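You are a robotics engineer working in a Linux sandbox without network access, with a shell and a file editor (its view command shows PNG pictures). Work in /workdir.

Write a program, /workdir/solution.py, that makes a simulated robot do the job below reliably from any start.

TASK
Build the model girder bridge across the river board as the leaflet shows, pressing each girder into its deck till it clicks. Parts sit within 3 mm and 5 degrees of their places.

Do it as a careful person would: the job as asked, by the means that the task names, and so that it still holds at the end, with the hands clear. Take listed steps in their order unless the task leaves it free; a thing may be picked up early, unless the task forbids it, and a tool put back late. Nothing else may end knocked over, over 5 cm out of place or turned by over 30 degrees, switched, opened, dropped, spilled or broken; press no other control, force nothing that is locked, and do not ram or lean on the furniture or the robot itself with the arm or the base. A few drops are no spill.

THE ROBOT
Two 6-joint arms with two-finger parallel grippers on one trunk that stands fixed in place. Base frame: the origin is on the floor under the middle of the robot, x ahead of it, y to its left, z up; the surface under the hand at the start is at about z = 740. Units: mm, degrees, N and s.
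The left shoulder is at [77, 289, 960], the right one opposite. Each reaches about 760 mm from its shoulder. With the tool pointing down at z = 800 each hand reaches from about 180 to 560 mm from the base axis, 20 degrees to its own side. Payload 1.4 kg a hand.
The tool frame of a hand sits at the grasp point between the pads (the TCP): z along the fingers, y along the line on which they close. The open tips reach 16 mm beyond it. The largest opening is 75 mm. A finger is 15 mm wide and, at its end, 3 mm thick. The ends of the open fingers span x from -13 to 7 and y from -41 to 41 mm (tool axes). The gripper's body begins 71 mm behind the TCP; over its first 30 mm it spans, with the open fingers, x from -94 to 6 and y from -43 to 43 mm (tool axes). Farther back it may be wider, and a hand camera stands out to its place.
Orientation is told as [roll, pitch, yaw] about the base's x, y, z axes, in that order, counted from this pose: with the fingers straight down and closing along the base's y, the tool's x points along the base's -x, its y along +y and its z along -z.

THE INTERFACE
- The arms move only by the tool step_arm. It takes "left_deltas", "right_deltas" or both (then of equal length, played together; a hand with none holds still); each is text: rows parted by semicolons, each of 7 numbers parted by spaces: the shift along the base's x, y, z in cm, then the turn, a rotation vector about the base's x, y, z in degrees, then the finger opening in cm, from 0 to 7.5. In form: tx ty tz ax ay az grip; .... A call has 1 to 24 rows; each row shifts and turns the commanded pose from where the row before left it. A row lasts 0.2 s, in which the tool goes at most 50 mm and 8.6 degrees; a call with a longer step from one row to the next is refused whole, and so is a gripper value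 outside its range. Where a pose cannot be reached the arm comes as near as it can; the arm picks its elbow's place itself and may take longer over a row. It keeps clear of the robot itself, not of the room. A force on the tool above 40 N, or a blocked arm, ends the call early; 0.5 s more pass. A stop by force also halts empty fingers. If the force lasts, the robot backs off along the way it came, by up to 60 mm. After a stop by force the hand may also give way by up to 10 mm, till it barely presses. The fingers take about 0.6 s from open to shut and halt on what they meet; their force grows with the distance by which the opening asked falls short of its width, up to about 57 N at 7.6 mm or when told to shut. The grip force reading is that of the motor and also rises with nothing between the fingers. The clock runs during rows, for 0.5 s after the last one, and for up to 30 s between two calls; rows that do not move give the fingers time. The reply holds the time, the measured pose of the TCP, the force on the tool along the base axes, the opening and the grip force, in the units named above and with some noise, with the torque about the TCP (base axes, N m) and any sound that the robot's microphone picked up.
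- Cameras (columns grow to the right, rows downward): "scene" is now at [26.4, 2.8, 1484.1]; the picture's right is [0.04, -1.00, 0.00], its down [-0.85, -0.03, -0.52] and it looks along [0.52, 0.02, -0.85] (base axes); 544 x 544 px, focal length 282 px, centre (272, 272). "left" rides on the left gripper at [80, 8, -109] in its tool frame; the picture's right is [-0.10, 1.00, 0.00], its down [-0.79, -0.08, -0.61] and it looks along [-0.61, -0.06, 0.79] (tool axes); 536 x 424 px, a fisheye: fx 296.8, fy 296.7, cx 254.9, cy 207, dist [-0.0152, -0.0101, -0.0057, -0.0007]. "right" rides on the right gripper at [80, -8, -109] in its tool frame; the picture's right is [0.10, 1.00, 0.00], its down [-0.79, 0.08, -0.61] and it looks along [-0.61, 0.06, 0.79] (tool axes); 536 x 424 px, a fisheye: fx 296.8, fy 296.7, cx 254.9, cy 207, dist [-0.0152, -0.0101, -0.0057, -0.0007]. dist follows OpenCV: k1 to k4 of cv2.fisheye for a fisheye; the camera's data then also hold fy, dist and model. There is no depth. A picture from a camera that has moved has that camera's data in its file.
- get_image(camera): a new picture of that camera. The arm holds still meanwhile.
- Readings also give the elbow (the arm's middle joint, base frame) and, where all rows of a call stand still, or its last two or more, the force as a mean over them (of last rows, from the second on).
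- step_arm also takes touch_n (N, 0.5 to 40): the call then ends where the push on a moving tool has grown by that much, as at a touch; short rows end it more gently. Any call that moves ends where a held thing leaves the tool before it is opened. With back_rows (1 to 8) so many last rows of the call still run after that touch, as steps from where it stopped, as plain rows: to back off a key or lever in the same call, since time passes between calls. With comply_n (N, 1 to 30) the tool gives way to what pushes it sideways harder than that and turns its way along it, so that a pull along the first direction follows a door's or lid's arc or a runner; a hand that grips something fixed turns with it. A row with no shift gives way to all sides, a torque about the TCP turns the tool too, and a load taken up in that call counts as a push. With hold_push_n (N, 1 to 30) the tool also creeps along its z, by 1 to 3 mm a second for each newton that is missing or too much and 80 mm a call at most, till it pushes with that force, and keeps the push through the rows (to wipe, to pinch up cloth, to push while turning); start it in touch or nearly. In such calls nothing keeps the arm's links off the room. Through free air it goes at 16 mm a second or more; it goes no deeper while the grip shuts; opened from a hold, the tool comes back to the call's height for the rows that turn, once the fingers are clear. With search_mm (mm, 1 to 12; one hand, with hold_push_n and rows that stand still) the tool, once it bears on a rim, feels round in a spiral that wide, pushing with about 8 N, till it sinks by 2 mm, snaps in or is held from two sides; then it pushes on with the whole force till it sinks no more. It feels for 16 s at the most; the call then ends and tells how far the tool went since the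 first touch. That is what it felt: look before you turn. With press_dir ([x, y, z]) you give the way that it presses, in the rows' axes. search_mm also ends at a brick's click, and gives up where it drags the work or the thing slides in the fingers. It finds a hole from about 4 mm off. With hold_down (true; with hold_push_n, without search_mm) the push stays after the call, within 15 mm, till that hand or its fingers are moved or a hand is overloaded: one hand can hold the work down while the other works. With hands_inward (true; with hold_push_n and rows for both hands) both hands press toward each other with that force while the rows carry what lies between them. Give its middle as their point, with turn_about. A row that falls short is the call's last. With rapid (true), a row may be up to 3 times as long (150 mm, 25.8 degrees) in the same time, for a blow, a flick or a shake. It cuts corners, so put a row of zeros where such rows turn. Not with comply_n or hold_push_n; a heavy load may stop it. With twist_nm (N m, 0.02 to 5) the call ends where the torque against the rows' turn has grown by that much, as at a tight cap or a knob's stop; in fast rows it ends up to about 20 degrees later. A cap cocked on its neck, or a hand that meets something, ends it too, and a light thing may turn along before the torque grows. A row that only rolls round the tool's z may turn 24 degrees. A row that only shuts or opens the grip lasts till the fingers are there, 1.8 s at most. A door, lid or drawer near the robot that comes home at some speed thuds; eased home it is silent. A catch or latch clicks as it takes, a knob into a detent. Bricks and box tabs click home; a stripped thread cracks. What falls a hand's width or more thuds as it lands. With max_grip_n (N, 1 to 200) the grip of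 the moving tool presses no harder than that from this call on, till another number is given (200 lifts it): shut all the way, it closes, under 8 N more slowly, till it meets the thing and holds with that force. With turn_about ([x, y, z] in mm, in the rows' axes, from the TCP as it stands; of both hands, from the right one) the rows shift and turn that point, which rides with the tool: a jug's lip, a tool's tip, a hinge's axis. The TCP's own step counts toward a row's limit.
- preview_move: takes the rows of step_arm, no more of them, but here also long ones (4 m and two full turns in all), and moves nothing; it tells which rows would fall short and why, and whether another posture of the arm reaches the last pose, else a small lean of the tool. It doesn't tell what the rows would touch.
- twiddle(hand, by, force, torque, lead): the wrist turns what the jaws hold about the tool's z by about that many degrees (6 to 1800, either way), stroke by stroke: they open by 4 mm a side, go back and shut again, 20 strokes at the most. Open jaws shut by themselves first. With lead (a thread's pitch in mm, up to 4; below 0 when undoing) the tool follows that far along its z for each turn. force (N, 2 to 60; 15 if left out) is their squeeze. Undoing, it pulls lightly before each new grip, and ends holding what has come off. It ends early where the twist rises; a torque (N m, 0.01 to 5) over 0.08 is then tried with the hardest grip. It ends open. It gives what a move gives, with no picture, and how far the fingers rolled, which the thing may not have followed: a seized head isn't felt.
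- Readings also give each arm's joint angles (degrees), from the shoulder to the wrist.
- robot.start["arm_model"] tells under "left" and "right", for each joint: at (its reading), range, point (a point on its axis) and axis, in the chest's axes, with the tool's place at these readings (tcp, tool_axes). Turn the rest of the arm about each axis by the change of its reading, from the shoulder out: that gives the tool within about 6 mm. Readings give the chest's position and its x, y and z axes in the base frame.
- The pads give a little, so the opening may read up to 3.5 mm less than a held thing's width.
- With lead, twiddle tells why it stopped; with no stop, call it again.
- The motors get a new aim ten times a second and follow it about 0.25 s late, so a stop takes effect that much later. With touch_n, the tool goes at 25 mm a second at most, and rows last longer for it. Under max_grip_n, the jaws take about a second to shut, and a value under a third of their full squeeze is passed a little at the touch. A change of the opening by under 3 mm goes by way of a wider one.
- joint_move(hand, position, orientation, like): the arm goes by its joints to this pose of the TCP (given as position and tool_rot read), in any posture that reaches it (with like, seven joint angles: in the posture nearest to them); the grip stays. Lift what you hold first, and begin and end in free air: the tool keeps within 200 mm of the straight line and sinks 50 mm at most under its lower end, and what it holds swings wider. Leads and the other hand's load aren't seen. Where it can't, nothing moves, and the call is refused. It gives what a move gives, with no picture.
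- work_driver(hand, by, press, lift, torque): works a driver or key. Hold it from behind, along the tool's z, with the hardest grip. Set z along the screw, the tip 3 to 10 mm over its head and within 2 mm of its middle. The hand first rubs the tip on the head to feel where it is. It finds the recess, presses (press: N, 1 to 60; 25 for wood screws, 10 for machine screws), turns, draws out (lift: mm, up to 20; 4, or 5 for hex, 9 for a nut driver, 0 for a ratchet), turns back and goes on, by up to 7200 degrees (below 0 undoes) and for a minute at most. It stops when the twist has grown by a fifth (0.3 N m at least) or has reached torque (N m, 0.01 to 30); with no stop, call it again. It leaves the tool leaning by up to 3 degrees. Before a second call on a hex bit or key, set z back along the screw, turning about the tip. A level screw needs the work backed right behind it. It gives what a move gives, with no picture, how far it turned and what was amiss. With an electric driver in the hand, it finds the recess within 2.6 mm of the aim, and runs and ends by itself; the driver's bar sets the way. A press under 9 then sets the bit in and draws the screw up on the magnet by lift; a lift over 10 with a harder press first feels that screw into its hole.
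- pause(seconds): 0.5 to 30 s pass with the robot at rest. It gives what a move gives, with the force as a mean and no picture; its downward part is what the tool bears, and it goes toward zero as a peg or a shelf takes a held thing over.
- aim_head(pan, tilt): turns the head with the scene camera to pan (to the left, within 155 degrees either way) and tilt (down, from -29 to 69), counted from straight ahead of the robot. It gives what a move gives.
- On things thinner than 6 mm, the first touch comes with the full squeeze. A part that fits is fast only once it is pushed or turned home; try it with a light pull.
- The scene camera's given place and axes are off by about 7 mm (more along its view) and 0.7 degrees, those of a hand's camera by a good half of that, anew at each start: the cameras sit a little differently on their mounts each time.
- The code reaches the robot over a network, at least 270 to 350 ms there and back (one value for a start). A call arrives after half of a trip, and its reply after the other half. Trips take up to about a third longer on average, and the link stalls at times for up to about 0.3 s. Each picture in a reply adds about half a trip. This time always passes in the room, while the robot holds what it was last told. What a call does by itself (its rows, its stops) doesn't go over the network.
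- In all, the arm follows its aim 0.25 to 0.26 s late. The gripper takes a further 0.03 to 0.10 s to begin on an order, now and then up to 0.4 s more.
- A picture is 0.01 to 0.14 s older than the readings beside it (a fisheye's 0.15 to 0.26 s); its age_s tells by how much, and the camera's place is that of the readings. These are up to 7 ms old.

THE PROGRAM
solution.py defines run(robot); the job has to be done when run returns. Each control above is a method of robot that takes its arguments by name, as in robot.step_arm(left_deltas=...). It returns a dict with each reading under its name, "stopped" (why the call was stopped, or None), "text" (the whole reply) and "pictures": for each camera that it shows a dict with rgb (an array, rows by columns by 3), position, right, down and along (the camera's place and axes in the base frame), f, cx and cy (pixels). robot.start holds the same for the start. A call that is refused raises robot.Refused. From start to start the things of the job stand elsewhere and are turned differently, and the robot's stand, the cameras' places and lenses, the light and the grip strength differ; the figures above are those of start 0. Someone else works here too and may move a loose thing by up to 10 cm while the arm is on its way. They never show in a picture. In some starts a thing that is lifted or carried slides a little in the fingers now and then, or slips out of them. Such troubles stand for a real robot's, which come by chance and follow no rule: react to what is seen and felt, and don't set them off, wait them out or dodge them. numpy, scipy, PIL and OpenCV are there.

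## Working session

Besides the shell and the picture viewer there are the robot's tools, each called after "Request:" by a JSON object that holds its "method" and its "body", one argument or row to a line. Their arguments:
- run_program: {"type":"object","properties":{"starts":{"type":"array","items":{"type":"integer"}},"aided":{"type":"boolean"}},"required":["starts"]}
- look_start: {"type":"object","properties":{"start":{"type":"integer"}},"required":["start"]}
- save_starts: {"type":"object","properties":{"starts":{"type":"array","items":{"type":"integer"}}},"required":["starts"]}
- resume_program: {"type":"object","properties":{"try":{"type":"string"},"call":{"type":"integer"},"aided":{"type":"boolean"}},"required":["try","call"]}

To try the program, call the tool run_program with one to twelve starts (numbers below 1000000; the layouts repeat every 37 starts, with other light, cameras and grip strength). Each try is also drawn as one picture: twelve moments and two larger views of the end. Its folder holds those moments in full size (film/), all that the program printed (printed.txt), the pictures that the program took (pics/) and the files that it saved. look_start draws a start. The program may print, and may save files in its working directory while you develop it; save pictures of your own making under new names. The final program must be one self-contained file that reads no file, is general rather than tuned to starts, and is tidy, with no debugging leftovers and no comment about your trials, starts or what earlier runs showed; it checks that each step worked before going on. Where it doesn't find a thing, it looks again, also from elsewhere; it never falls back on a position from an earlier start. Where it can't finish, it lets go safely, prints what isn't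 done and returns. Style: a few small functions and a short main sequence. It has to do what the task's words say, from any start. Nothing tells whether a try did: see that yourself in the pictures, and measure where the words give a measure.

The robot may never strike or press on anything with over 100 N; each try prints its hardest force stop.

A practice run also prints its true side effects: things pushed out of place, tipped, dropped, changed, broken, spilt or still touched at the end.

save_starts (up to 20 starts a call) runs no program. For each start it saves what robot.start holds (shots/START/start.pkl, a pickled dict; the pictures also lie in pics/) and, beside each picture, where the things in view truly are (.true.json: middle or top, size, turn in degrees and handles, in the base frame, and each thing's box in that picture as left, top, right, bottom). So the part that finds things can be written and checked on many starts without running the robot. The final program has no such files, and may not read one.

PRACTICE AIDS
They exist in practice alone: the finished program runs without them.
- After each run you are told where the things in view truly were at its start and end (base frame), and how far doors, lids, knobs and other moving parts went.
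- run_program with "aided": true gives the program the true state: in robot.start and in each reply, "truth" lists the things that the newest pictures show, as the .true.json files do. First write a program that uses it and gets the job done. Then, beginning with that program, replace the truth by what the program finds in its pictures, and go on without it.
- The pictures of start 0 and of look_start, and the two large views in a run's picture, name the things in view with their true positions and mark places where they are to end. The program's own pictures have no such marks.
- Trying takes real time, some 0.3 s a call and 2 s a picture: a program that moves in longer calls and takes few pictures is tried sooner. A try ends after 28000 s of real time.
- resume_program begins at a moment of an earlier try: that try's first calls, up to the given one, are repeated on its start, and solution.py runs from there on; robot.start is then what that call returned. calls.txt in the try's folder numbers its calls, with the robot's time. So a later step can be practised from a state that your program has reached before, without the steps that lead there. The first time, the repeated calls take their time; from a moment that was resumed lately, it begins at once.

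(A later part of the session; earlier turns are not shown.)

View /workdir/v/a.png

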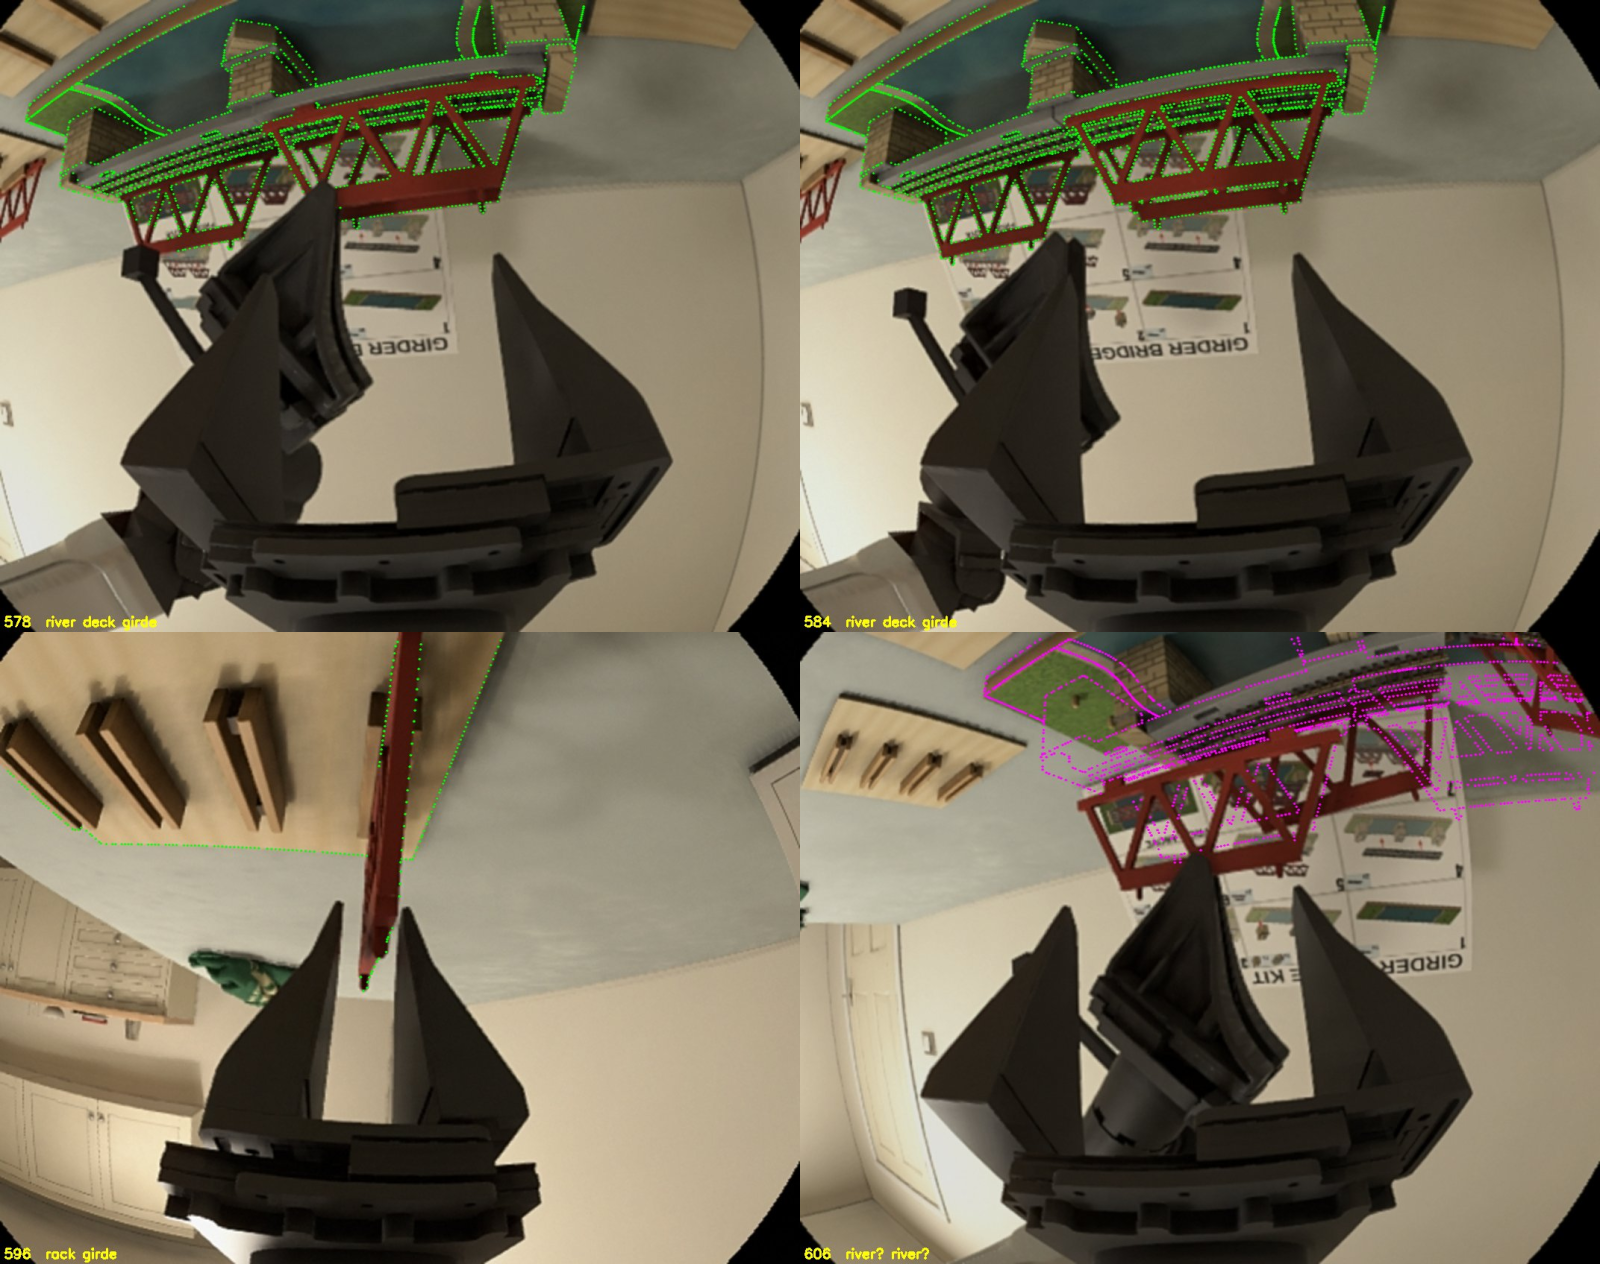

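View /workdir/runs/044_start1028/film.png

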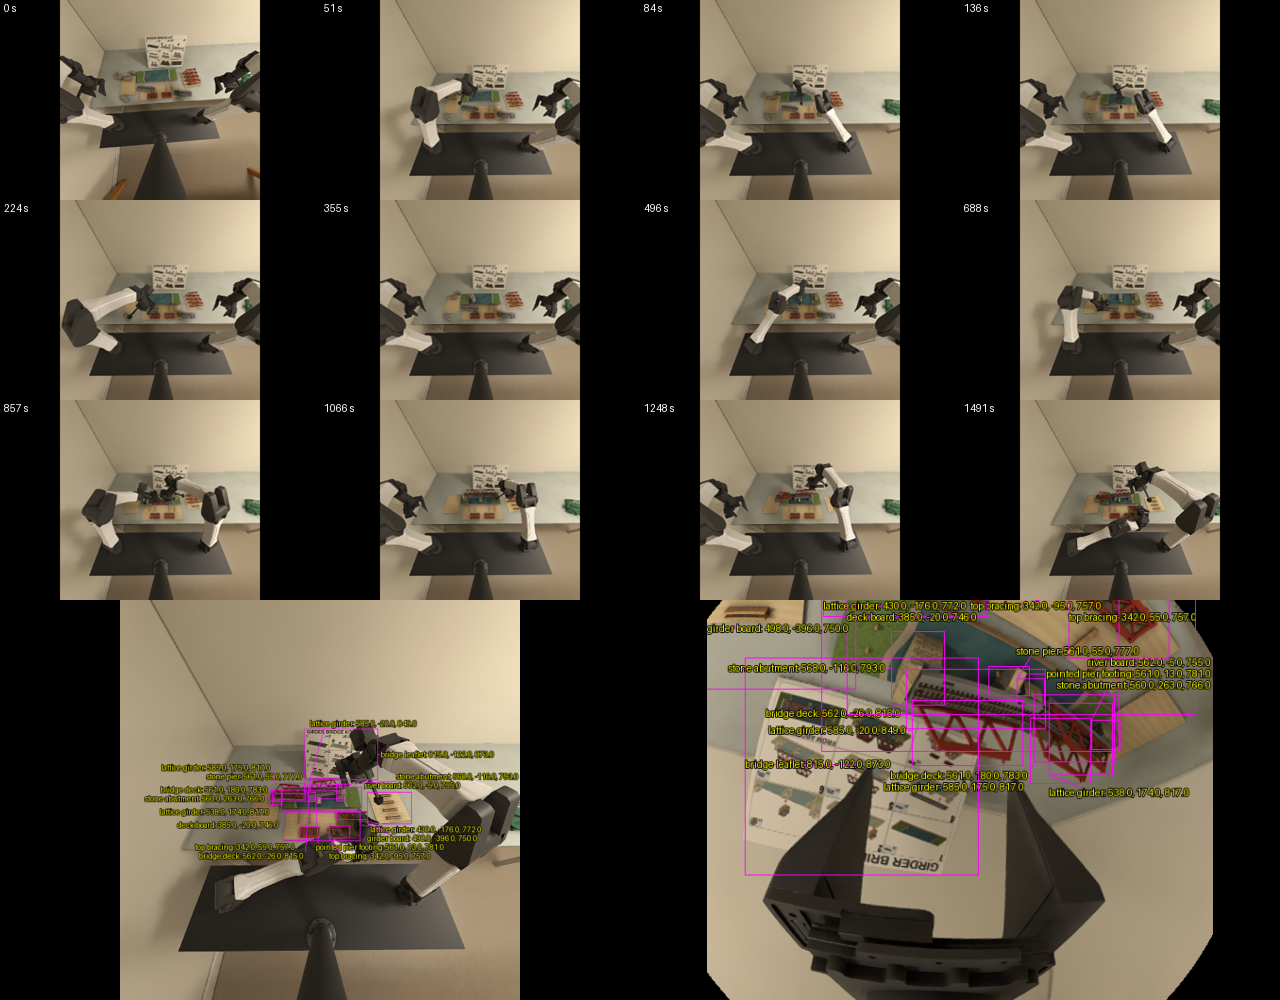

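```bash
cd /workdir && ls dev | tr '\n' ' '; echo; cat build.sh; cat dev/all.sh; cat dev/st.py; ls -la runs/044_start1028/*.pkl; cat src/60_site.py src/65_seeing.py
```

```text
D9.pkl T9.pkl T9b.pkl all.sh bd.py c1.py cal.py cal2.py cal3.py cal4.py cases.pkl cl2.py cling.py cmdq.py col.pkl col.py cols.npy core.py cov.py d2.py d3.py d4.py dim2.py dims.py dr drop.py drops1.txt dry.py dry.txt dry3.txt dry_a.txt dry_b.txt e2.py e3.py e4.py e5.py e6.py e7.py edge.py ev.py ev_a.npy ev_b.npy ev_b2.npy ev_base.npy ev_c.npy ev_c2.npy evd.py evf.py evh.py evh2.py evt.py evt2.py evt3.py exlib.py f1.py f2.py f3.py f4.py f5.py f6.py far.py far2.py fcases.pkl fing.py flip.py hc.py ho.py hooks.py hp.py hv.py kin.py kin0.py lay.py left.pkl m.py meas.py mont.py off.py ov.py pj.py q1.py q10.py q2.py q3.py q4.py q5.py q6.py q7.py q8.py q9.py reach.py rect.py rel.py right.pkl riv.npy rs.py scan4.py slides.py solution_032.py solution_035.py src_023 src_024 src_025 src_026 src_027 src_028 src_029 src_030 src_031 src_032 src_033 src_035 st.py sub.py t1.py t2.py t3.py t4.py t5.py t6.py tau.py tb.py tf.py th.py tk.py tp.py tp2.py tq.py tr.py trueq.py tt.py u.py va.py vb.py vc.py vis0.py vis1.py w1.txt w2.txt wall.py 
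#!/bin/bash
# ./build.sh         -> final solution.py ; ./build.sh dev [extra.py] -> with hooks
cd /workdir
python - "$@" <<'PY'
import sys,glob
src='\n\n'.join(open(f).read().rstrip('\n')+'\n' for f in sorted(glob.glob('src/*.py')))
open('dev/core.py','w').write(src)
if len(sys.argv)>1:
    src+='\n\n'+open('dev/hooks.py').read()
    for f in sys.argv[2:]: src+='\n\n'+open(f).read()
open('solution.py','w').write(src)
PY
#!/bin/bash
cd /workdir/dev; export OMP_NUM_THREADS=1 OPENBLAS_NUM_THREADS=1
L=${@:-$(seq 0 36)}; i=0; A=; B=
for n in $L; do if [ $((i%2)) = 0 ]; then A="$A $n"; else B="$B $n"; fi; i=$((i+1)); done
python dry.py $A > dry_a.txt 2>&1 & python dry.py $B > dry_b.txt 2>&1; wait
cat dry_a.txt dry_b.txt | uniq > dry.txt; cat dry.txt
import sys,pickle,glob,numpy as np
np.set_printoptions(precision=2,suppress=True,linewidth=200)
a=sys.argv[1].split('.'); run=glob.glob('/workdir/runs/%03d_start%s'%(int(a[0]),a[1]))[0]
for n,k,r in pickle.load(open(run+'/steps.pkl','rb')):
    if int(sys.argv[2])<=n<=int(sys.argv[3]):
        s='left' if 'left_deltas' in k else 'right'; rows=np.array([x.split() for x in k[s+'_deltas'].split(';')],float)
        print(n,s[0],len(rows),'cmd',(rows.sum(0)[:6]*(10,10,10,1,1,1)).round(1),'g%.0f'%(rows[-1,6]*10),'|',r[s+'_position'],r[s+'_tool_rot'],'w',r[s+'_grip_width'],'F',r[s+'_ft_force'],'T',r[s+'_ft_torque'])
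-rw-r--r-- 1 agent agent  2258253 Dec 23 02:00 runs/044_start1028/start.pkl
-rw-r--r-- 1 agent agent   632743 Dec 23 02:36 runs/044_start1028/steps.pkl
-rw-r--r-- 1 agent agent 12848732 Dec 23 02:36 runs/044_start1028/views.pkl
# ---------------------------------------------------------------- the parts and how they can be held

PAD = np.array([-2, 0, 8])
ACROSS, ALONG, UPRIGHT = spin('z', 90), np.eye(3), spin('x', 90)
SIDES = pose(turn=spin('xy', [(0, 0), (90, 0), (-90, 0), (0, 90), (0, -90), (180, 0)]))
BOARDS = 'river board', 'rack', 'tray'
MASONRY = 'abutment', 'footing', 'pier'


def tipped(axis, rise, angles=(90,)):
    return [pose((0, 0, rise), spin(axis, angle * sign)) for angle in angles for sign in SIGNS]


def peg_pinches(x, y, z, cost=6):
    return [((x, y, z + 12.5), spin('z', yaw), 6, cost) for yaw in range(0, 180, 30)]


def pinches(closing, width, cost, xs, ys, zs):
    """Places for the pads: the point between them, the turn that takes y to their line, the width and a cost."""
    return [(point, closing, width, cost + norm(point[:2]) / 30) for point in grid(xs, ys, zs)]


def wall_pinches():
    """For an abutment too far off for other grasps. Those that close askew may only turn it to a handier angle."""
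    slants = (ALONG, 15, 24), (spin('z', 30), 24, 34), (spin('z', -30), 24, 34)
    return [pinch for slant in slants for pinch in pinches(*slant, (-27, 27), [11.5], [68])]


def clashes(grasps, skin):
    """For each two grasps: a cost that grows as the gap between the hands narrows, as they come and go."""
    ways = unit(np.delete(grid(*[range(-2, 3)] * 3), 62, 0)).astype(np.float32)
    x, _, z = HAND_SKIN.T
    pieces = z >= -44, (z <= -44) & (x < 7), (z < -90) & (x > -15)
    sweep = np.maximum(-50 * grasps[:, :3, 2] @ ways.T, 0)
    reaches = [((skin[:, piece] @ ways.T).max(1) + sweep).astype(np.float32) for piece in pieces]
    room = -np.max([(one[:, None] + other[:, ::-1]).min(-1) for one in reaches for other in reaches], 0)
    return np.where(room > 8, np.maximum(22 - room, 0) / 2, np.inf)


class Kind:
    """A sort of part: its shape, how it can lie, how deep it goes onto its seat and all the ways to hold it."""

    def __init__(self, name, solids, depth, firm, loose=(), tumbles=(), turns=(0, 180)):
        self.name, self.solids, self.depth, self.tumbles, self.turns = name, solids, depth, tumbles, turns
        self.squeeze = 200 if name == 'girder' else 22
        self.level = TABLE + (0 if name in BOARDS else 10 if name in ('deck', 'bracing') else 3)
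        angles = grid(range(0, 360, 10), (0, 180))
        every = [*firm, *loose]
        tools = np.vstack([pose(point, closing @ spin('yz', angles)) @ pose(-PAD) for point, closing, *_ in every])
        widths, costs = np.repeat([pinch[2:] for pinch in every], len(angles), axis=0).T
        openings = np.minimum(widths + (9 if name in ('deck', 'bracing') else 14), 75)
        skin, points = hand_points(tools, openings), edge_points(solids, 5)[0]
        room = distance(skin, solids).min(1)
        for opening in set(openings):
            some = (room > .7) & (openings == opening)
            inside = distance(load_points(inv(tools[some]), points), hand_shape(opening))
            room[some] = np.minimum(room[some], inside.min(1, initial=30))
        free, costs = room > .7, costs + 4 * np.maximum(3 - room, 0)
        self.grasps, self.widths, self.openings, self.costs = tools[free], widths[free], openings[free], costs[free]
        self.firm, self.doubts = np.flatnonzero(free) < len(firm) * len(angles), np.zeros((2, free.sum()))
        self.clash = clashes(self.grasps, skin[free])
        sizes = np.ptp(load_points(SIDES, points), axis=1)
        self.sides = SIDES[:1] if name == 'bracing' else SIDES[sizes[:, 2] < 2.3 * sizes[:, :2].min(1)]

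    def nearest(self, tool, width):
        """The grasp of a width that is most like a tool pose."""
        unlike = norm((self.grasps - tool) * (40, 40, 40, 1), axis=(1, 2))
        return np.where(self.widths == width, unlike, np.inf).argmin()


def kit():
    """The kinds of things, by name."""
    kinds = [
        Kind('river board', river_shape(), 0, peg_pinches(-22, 0, 20),
             pinches(spin('y', -15) @ ACROSS, 0, 0, [-88], [0], [18])),
        Kind('rack', rack_shape(), 0, pinches(ACROSS, 16.5, 0, (-75, -25, 25, 75), [0], [20])),
        Kind('tray', tray_shape(), 0, pinches(ALONG, 7, 0, [43], (-78, 78), [16])),
        Kind('abutment', abutment_shape(), 10, pinches(ALONG, 40, 0, (-22, 0, 22), [0], [42]),
             pinches(UPRIGHT, 56, 1, (-24, 24), [-10], [28]) + pinches(UPRIGHT, 66, 1, (-24, 24), [13], [33])
             + peg_pinches(0, -8, 56.5) + peg_pinches(0, -8, 57.4, 12) + wall_pinches(), tipped('x', 20), [0]),
        Kind('footing', footing_shape(), 10, pinches(ALONG, 42, 0, (-20, 0, 20), [0], [15]),
             peg_pinches(-22, 0, 20) + peg_pinches(22, 0, 20)),
        Kind('pier', pier_shape(), 9, pinches(ALONG, 34, 0, (-18, 0, 18), [0], [25]),
             pinches(UPRIGHT, 36, 1, (-22, 22), [0], [18]) + peg_pinches(0, -8.7, 36) + peg_pinches(0, 8.7, 36),
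             tipped('x', 17)),
        Kind('deck', deck_shape(), 9, pinches(ACROSS, 58, 0, [0], (-55, -15, 15, 55), [12.5]),
             pinches(ACROSS, 58, 2, [0], (-55, -15, 15, 55), [0])),
        Kind('girder', girder_shape(), 8,
             pinches(ACROSS, 5, 0, [0], (-47, -24, 0, 24, 47), [67]) + pinches(UPRIGHT, 11, 8, [0], (-26, 26), [67.5]),
             pinches(ACROSS, 4.4, 2, [0], (-62, 62), [47]) + pinches(UPRIGHT, 65, 1, (-9.5, 9.5), (-20, 20), [40.5]),
             tipped('y', 2.5, (20, 45, 68, 90))),
        Kind('bracing', bracing_shape(), 8, pinches(ACROSS, 58, 0, [0], (-14, 0, 14), [11])
             + pinches(ALONG, 5.8, 6, [0], [0], [11]) + pinches(ACROSS, 9, 8, (-23.6, 23.6), (-24, 24), [11]))]
    return {kind.name: kind for kind in kinds}


class Part(Body):
    def __init__(self, world, kind):
        super().__init__(world, kind.name, kind.solids)
        self.kind = kind
        self.seated = self.clicked = self.clings = False
        self.grasp = self.tried = self.home = None

    def holder(self):
        return self.parent if isinstance(self.parent, Arm) else None

    def doubt_grasp(self):
        """Makes the grasp last tried, and those from about the same direction, less likely to be chosen."""
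        if self.tried:
            side, grasp = self.tried
            self.kind.doubts[side] += 3 * (self.kind.grasps[:, :3, 2] @ self.kind.grasps[grasp, :3, 2] > .95)

    def group(self):
        """The part with all that rides on it."""
        return [self] + [body for body in self.world.bodies() if body.parent is self]


class Site(World):
    """The robot and the kit on the table."""

    def __init__(self, robot):
        super().__init__()
        self.robot, self.mishaps = robot, 0
        self.arms = [Arm(self, robot, 'right', -1), Arm(self, robot, 'left', 1)]
        self.arms[1].other, self.arms[0].other = self.arms
        self.head = Camera(self, Frame(self, None, np.eye(4), np.zeros(6)), np.eye(4), (5, 5, 8, .5, .5, .5))
        counts = {'abutment': 2, 'deck': 2, 'girder': 4, 'bracing': 2}
        self.parts = {name: [Part(self, kind) for _ in range(counts.get(name, 1))] for name, kind in kit().items()}
        self.river, self.rack, self.tray = (self.parts[name][0] for name in BOARDS)
        self.stand = Body(self, 'stand', [block(0, 0, 342, 860, 790, 893, 'black')]
                          + [block(60, 300 * side, 130, 130, 890, 990, 'black') for side in SIGNS])
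        self.leaflet = Body(self, 'leaflet', [block(220, 0, 200, 460, 0, 300, 'other')])
        self.leaflet.local, self.part = flat(700, 0, TABLE), self.river

    def read(self, reply):
        self.part.clicked |= self.part.name == 'girder' and ('snap' in reply['text'] or 'click' in reply['text'])
        for arm in self.arms:
            arm.read(reply)

    def arm_at(self, y):
        return self.arms[int(y > 0)]

    def obstacles(self, *but):
        resting = [body for body in self.bodies() if not isinstance(body.parent, Arm) and body not in but]
        return resting + [self.stand, self.leaflet]
# ---------------------------------------------------------------- looking and finding

SIGHT = np.array([-.36, 0, .93])


def look(arm):
    """A view of a hand's camera. It is taken again if the hand had not yet come to rest."""
    for _ in range(3):
        picture = arm.robot.get_image(camera=arm.name)['pictures'][arm.name]
        if norm(gap(camera_pose(picture), arm.foot @ chain(*arm.joints)[-1] @ arm.bracket)[:3]) < 3.5:
            break
        arm.world.read(arm.robot.pause(seconds=.5))
    arm.camera.loosen((.03, .03, .03, .01, .01, .01))
    return View(picture, arm.camera, arm.hand.solids[:12])


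def effort(arm, tools, back=50):
    """The cost of hand poses that can also be left upward and backward. It grows toward the joints' limits."""
    margin = np.min([arm.margin(each) for each in (tools, raised(tools, 30), backed(tools, back))], 0)
    return np.where(margin > 0, 8 * np.exp(-np.abs(margin) / 7), np.inf)


def parked(arm):
    return norm(arm.pose()[:3, 3] - (270, 440 * arm.side, 975)) < 30


def park(arm):
    if not parked(arm):
        arm.swing(flat(270, 440 * arm.side, 975, 35 * arm.side) @ pose(turn=DOWN))


def make_way(arm):
    if not arm.other.held:
        park(arm.other)


def overviews(site):
    """Views of the head's camera in several directions, with the arms out of the way."""
    for arm in site.arms:
        park(arm)
    for pan, tilt in (0, 55), (15, 50), (-15, 60):
        site.robot.aim_head(pan=pan, tilt=tilt)
        picture = site.robot.get_image(camera='scene')['pictures']['scene']
        site.head.parent.local = camera_pose(picture)
        yield View(picture, site.head)


def obscurity(arm, tools, part):
    """From 0 to 2 for each hand pose: how edge-on its camera sees a part, plus how much of it the other arm hides."""
    points = carry(part.pose(), part.points[::len(part.points) // 24])
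    sights = (tools @ arm.bracket)[:, None, :3, 3] - points
    lines = points[:, None] + sights[:, :, None] * np.linspace(.1, .8, 12)[:, None]
    hidden = clearance(lines, [arm.other.hand, *arm.other.links]) < 0
    return 1 - np.abs(unit(sights) @ part.pose()[:3, 0]).mean(1) + hidden.mean(1)


def gaze(arm, point, way, lean=0, turn=0, held=None):
    """Turns a hand's camera on a point from some way off, with about the wished lean and turn. A mishap varies them."""
    make_way(arm)
    lean, turn = (lean, turn) + RANDOM.uniform(-1, 1, 2) * (25, 60) * bool(arm.world.mishaps)
    heading = np.degrees(np.arctan2(*(point - arm.foot[:3, 3])[1::-1]))
    leans, turns, ways = grid(range(-30, 60, 10), range(-90, 91, 15), way * np.array([1, 1.2, 1.5])).T
    aims = pose(point, spin('yz', np.c_[-leans, heading + turns]) @ DOWN)
    tools = aims @ pose(-arm.bracket[:3, 3] - np.outer(ways, SIGHT))
    cost = effort(arm, tools) + np.abs(leans - lean) / 10 + np.abs(turns - turn) / 20 + 10 * ways / way
    cost += 30 - hand_room(tools, 75, arm.obstacles()) + np.maximum(860 - tools[:, 2, 3], 0)
    if held:
        cost += 15 * obscurity(arm, tools, held)
    if cost.min() == np.inf:
        raise Trouble('a place is out of sight')
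    arm.opening = 75
    arm.swing(*tools[np.argsort(cost)[:min((cost < np.inf).sum(), 12):3]])
    return arm


def relief(bodies):
    """How high the bodies stand: a map with cells of 2 mm that begins at y = -900."""
    heights = np.full((500, 900), TABLE + 2, np.float32)
    pieces = [carry(body.pose(), solid.corners) for body in bodies for solid in body.solids]
    for corners in sorted(pieces, key=lambda corners: corners[:, 2].max()):
        cv2.fillConvexPoly(heights, cv2.convexHull(np.int32(corners[:, 1::-1] / 2 + (450, 0))), corners[:, 2].max())
    return heights


def fallen(places, points, heights):
    """Lets a part with these points sink from each place onto a relief, and tip over till it lies low."""
    spots = load_points(places, points).astype(np.float32)
    lifts = heights[tuple(np.clip(spots[..., :2] / 2 + (0, 450), 0, (499, 899)).astype(int).T)].T - spots[..., 2]
    middles = spots.mean(1)
    levers, slopes = (spots - middles[:, None])[..., :2], np.zeros((len(places), 2, 1), np.float32)
    for step in np.geomspace(.15, .01, 14):
        slopes[..., 0] += step * unit(levers[np.arange(len(places)), (lifts - (levers @ slopes)[..., 0]).argmax(1)])
    tilts = spin('yx', np.degrees(np.arctan(slopes[..., 0])) * (-1, 1))
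    rises = (lifts - (levers @ slopes)[..., 0]).max(1)
    return pose(middles + np.outer(rises, (0, 0, 1)), tilts) @ pose(-middles) @ places


def guesses(site, view, part, middle, radius, rests, ground=None):
    """The likeliest places of a part near a point, by the colours that its faces would cover.

    It lies in one of the rests, or has fallen that way up onto a relief.
    """
    shapes = [(inv(part.pose()) @ body.pose(), body.solids) for body in part.group()]
    faces = [(carry(local, points), normals @ local[:3, :3].T, paint)
             for local, solids in shapes for points, normals, paint in [face_points(solids, 400 // len(shapes))]]
    points, normals, paint = map(np.concatenate, zip(*faces))
    odds = view.odds([body for body in site.bodies() if body not in part.group() + [site.river]])

    def places(tries):
        level = pose(tries[:, :3] * (1, 1, 0), spin('z', tries[:, 2:3])) @ rests[tries[:, 3].astype(int)]
        return level if ground is None else fallen(level, points, ground)

    def best(tries, count, blur):
        evidence = np.log(.1 + cv2.GaussianBlur(odds, (0, 0), blur))
        seen = (inv(view.place) @ places(tries)).astype(np.float32)
        spots = points.astype(np.float32) @ seen[:, :3, :3].mT + seen[:, None, :3, 3]
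        facing = -(normals.astype(np.float32) @ seen[:, :3, :3].mT * spots).sum(-1) / norm(spots, axis=-1) ** 3
        score = (np.maximum(facing, 0) * evidence[(*view.index(view.pixels(spots)), paint)]).sum(1)
        tries, kept = tries[np.argsort(-score)], []
        while len(tries) and len(kept) < count:
            kept.append(tries[0])
            tries = tries[(np.abs(tries - tries[0]) > (15, 15, 25, .5)).any(1)]
        return np.array(kept)

    offsets = np.linspace(-radius, radius, int(radius / 8) + 2)
    yaws = range(-80, 360 // len(part.kind.turns) - 80, 20)
    tries = grid(middle[0] + offsets, middle[1] + offsets, yaws, range(len(rests)))
    for count, spread in (40, 6), (20, 3), (12, 1.5):
        tries = best(tries, count, spread / 2)
        tries = np.vstack([tries, *tries + RANDOM.normal(size=(40, *tries.shape)) * (spread, spread, spread, 0)])
    return places(best(tries, 6, .7))


def has_room(site, part):
    """Whether a part, where it is thought to be, is clear of the things that are known."""
    others, points = site.obstacles(*part.group()), carry(part.pose(), part.points)
    twins = [other for other in others if other.name == part.name]
    shared = [(distance(carry(inv(twin.pose()), points), twin.solids) < 2).mean() for twin in twins]
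    return max(shared, default=0) < .4 and clearance(points, others) > -8


def choose(site, view, part, options, least):
    """Fits a part to a view from each of the options (place, spread, trust) and keeps the best fit, if there is one."""
    before, best, state, holder = site.state(), 0, site.state(), part.holder()
    for place, spread, trust in options:
        if place is None:
            part.loosen(spread)
        else:
            part.attach(holder, spread, place)
        merit = site.match(view, part.group(), least)
        merit -= (1 - trust) * (merit + 20)
        if merit > best and (place is None or holder or has_room(site, part)):
            best, state = merit, site.state()
        site.restore(before)
    site.restore(state)
    return bool(best > 0)


def stays(part):
    """The options that a part is where it was, or has slid a little on its support or between the pads."""
    normal = np.abs(part.local[1 if part.holder() else 2, :3])
    spread = np.r_[1.1 - normal, .1 + normal]
    return [(None, .1 * spread, 1), (None, 2 * spread, .9)] + [(None, 7 * spread, .8)] * (not part.seated)


def slips(site, view, part):
    """The options that a held part has slid far and turned, unless it still fits where it was."""
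    state, spread = site.state(), stays(part)[-1][1]
    still = not part.holder() or site.match(view, [part], .3) > 0
    site.restore(state)
    changes = [] if still else grid((-13, 0, 13), [0], (-2, 11), (-14, 0, 14))
    return [(pose(PAD + change[:3], spin('y', change[3])) @ pose(-PAD) @ part.local, .6 * spread, .75)
            for change in changes]


def see(site, view, part):
    """Brings the place of a part up to date. Tells whether it is about where it was thought to be."""
    least = .3 if part.parent or part.name in BOARDS else .35
    return choose(site, view, part, stays(part) + slips(site, view, part), least)


def find(site, view, part, middle, radius):
    """Looks for a part all over a region of a view. Tells whether it was found."""
    board = part.name in BOARDS
    by_water = not board and norm(site.river.pose()[:2, 3] - middle[:2]) < 240
    heights = (part.kind.level, TABLE + 20) if by_water or part.name == 'girder' else (part.kind.level,)
    spread = (4, 4, .5, .1, .1, 2) if board else [4] * 6
    options = stays(part) * part.known + [(part.pose(), spread, .8)] * (not part.known)
    for rests, trust in ([np.eye(4)], .8), (part.kind.tumbles, .7):
        rests = np.array([raised(rest, height) for rest in rests for height in heights])
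        if len(rests):
            options += [(place, spread, trust) for place in guesses(site, view, part, middle, radius, rests)]
    if site.mishaps and not board:
        ground = relief([body for body in site.obstacles(part) if body.known])
        options += [(place, spread, .7) for side in part.kind.sides
                    for place in guesses(site, view, part, middle, radius, side[None], ground)[:4]]
    return choose(site, view, part, options, .44)


def spot_tray(site):
    """Looks for the tray of the decks, before the river board. As parts may cover it, only its edges count."""
    options = [(pose(site.river.pose()[:3, 3] - (way, 0, 0)), (15, 15, .5, .1, .1, 3), 1) for way in (170, 200, 230)]
    return any(choose(site, view, site.tray, options, .4) for view in overviews(site))


def middle_of(part):
    return carry(part.pose(), part.points.mean(0))


def gaze_at(site, part):
    middle = middle_of(part)
    view = look(gaze(site.arm_at(middle[1]), middle, 150 + np.ptp(part.points[:, 1]) / 2, 15))
    see(site, view, site.river)
    return view


def confirm(site, part):
    """Looks at a find from near, till two views agree on its place. Otherwise it counts as not found."""
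    for _ in range(3):
        before, view, part.known = middle_of(part), gaze_at(site, part), False
        part.known = find(site, view, part, before, 90)
        if not part.known or norm(middle_of(part) - before) < 12:
            return
    part.known = False


def search(site, parts):
    """Looks for the unknown ones among the parts, ever farther from where they should be."""
    missing = [part for part in parts if not part.known]
    spots = grid(range(260, 660, 95), range(-540, 620, 105))
    spots = missing and spots[np.argsort(norm(spots - middle_of(missing[0])[:2], axis=1))[:24]].tolist()
    for spot in spots:
        view = look(gaze(site.arm_at(spot[1]), np.r_[spot, TABLE + 10], 320))
        see(site, view, site.river)
        for part in missing:
            part.known = find(site, view, part, np.array(spot), 170)
        for part in [part for part in missing if part.known]:
            confirm(site, part)
        missing = [part for part in missing if not part.known]
        if not missing:
            return
```

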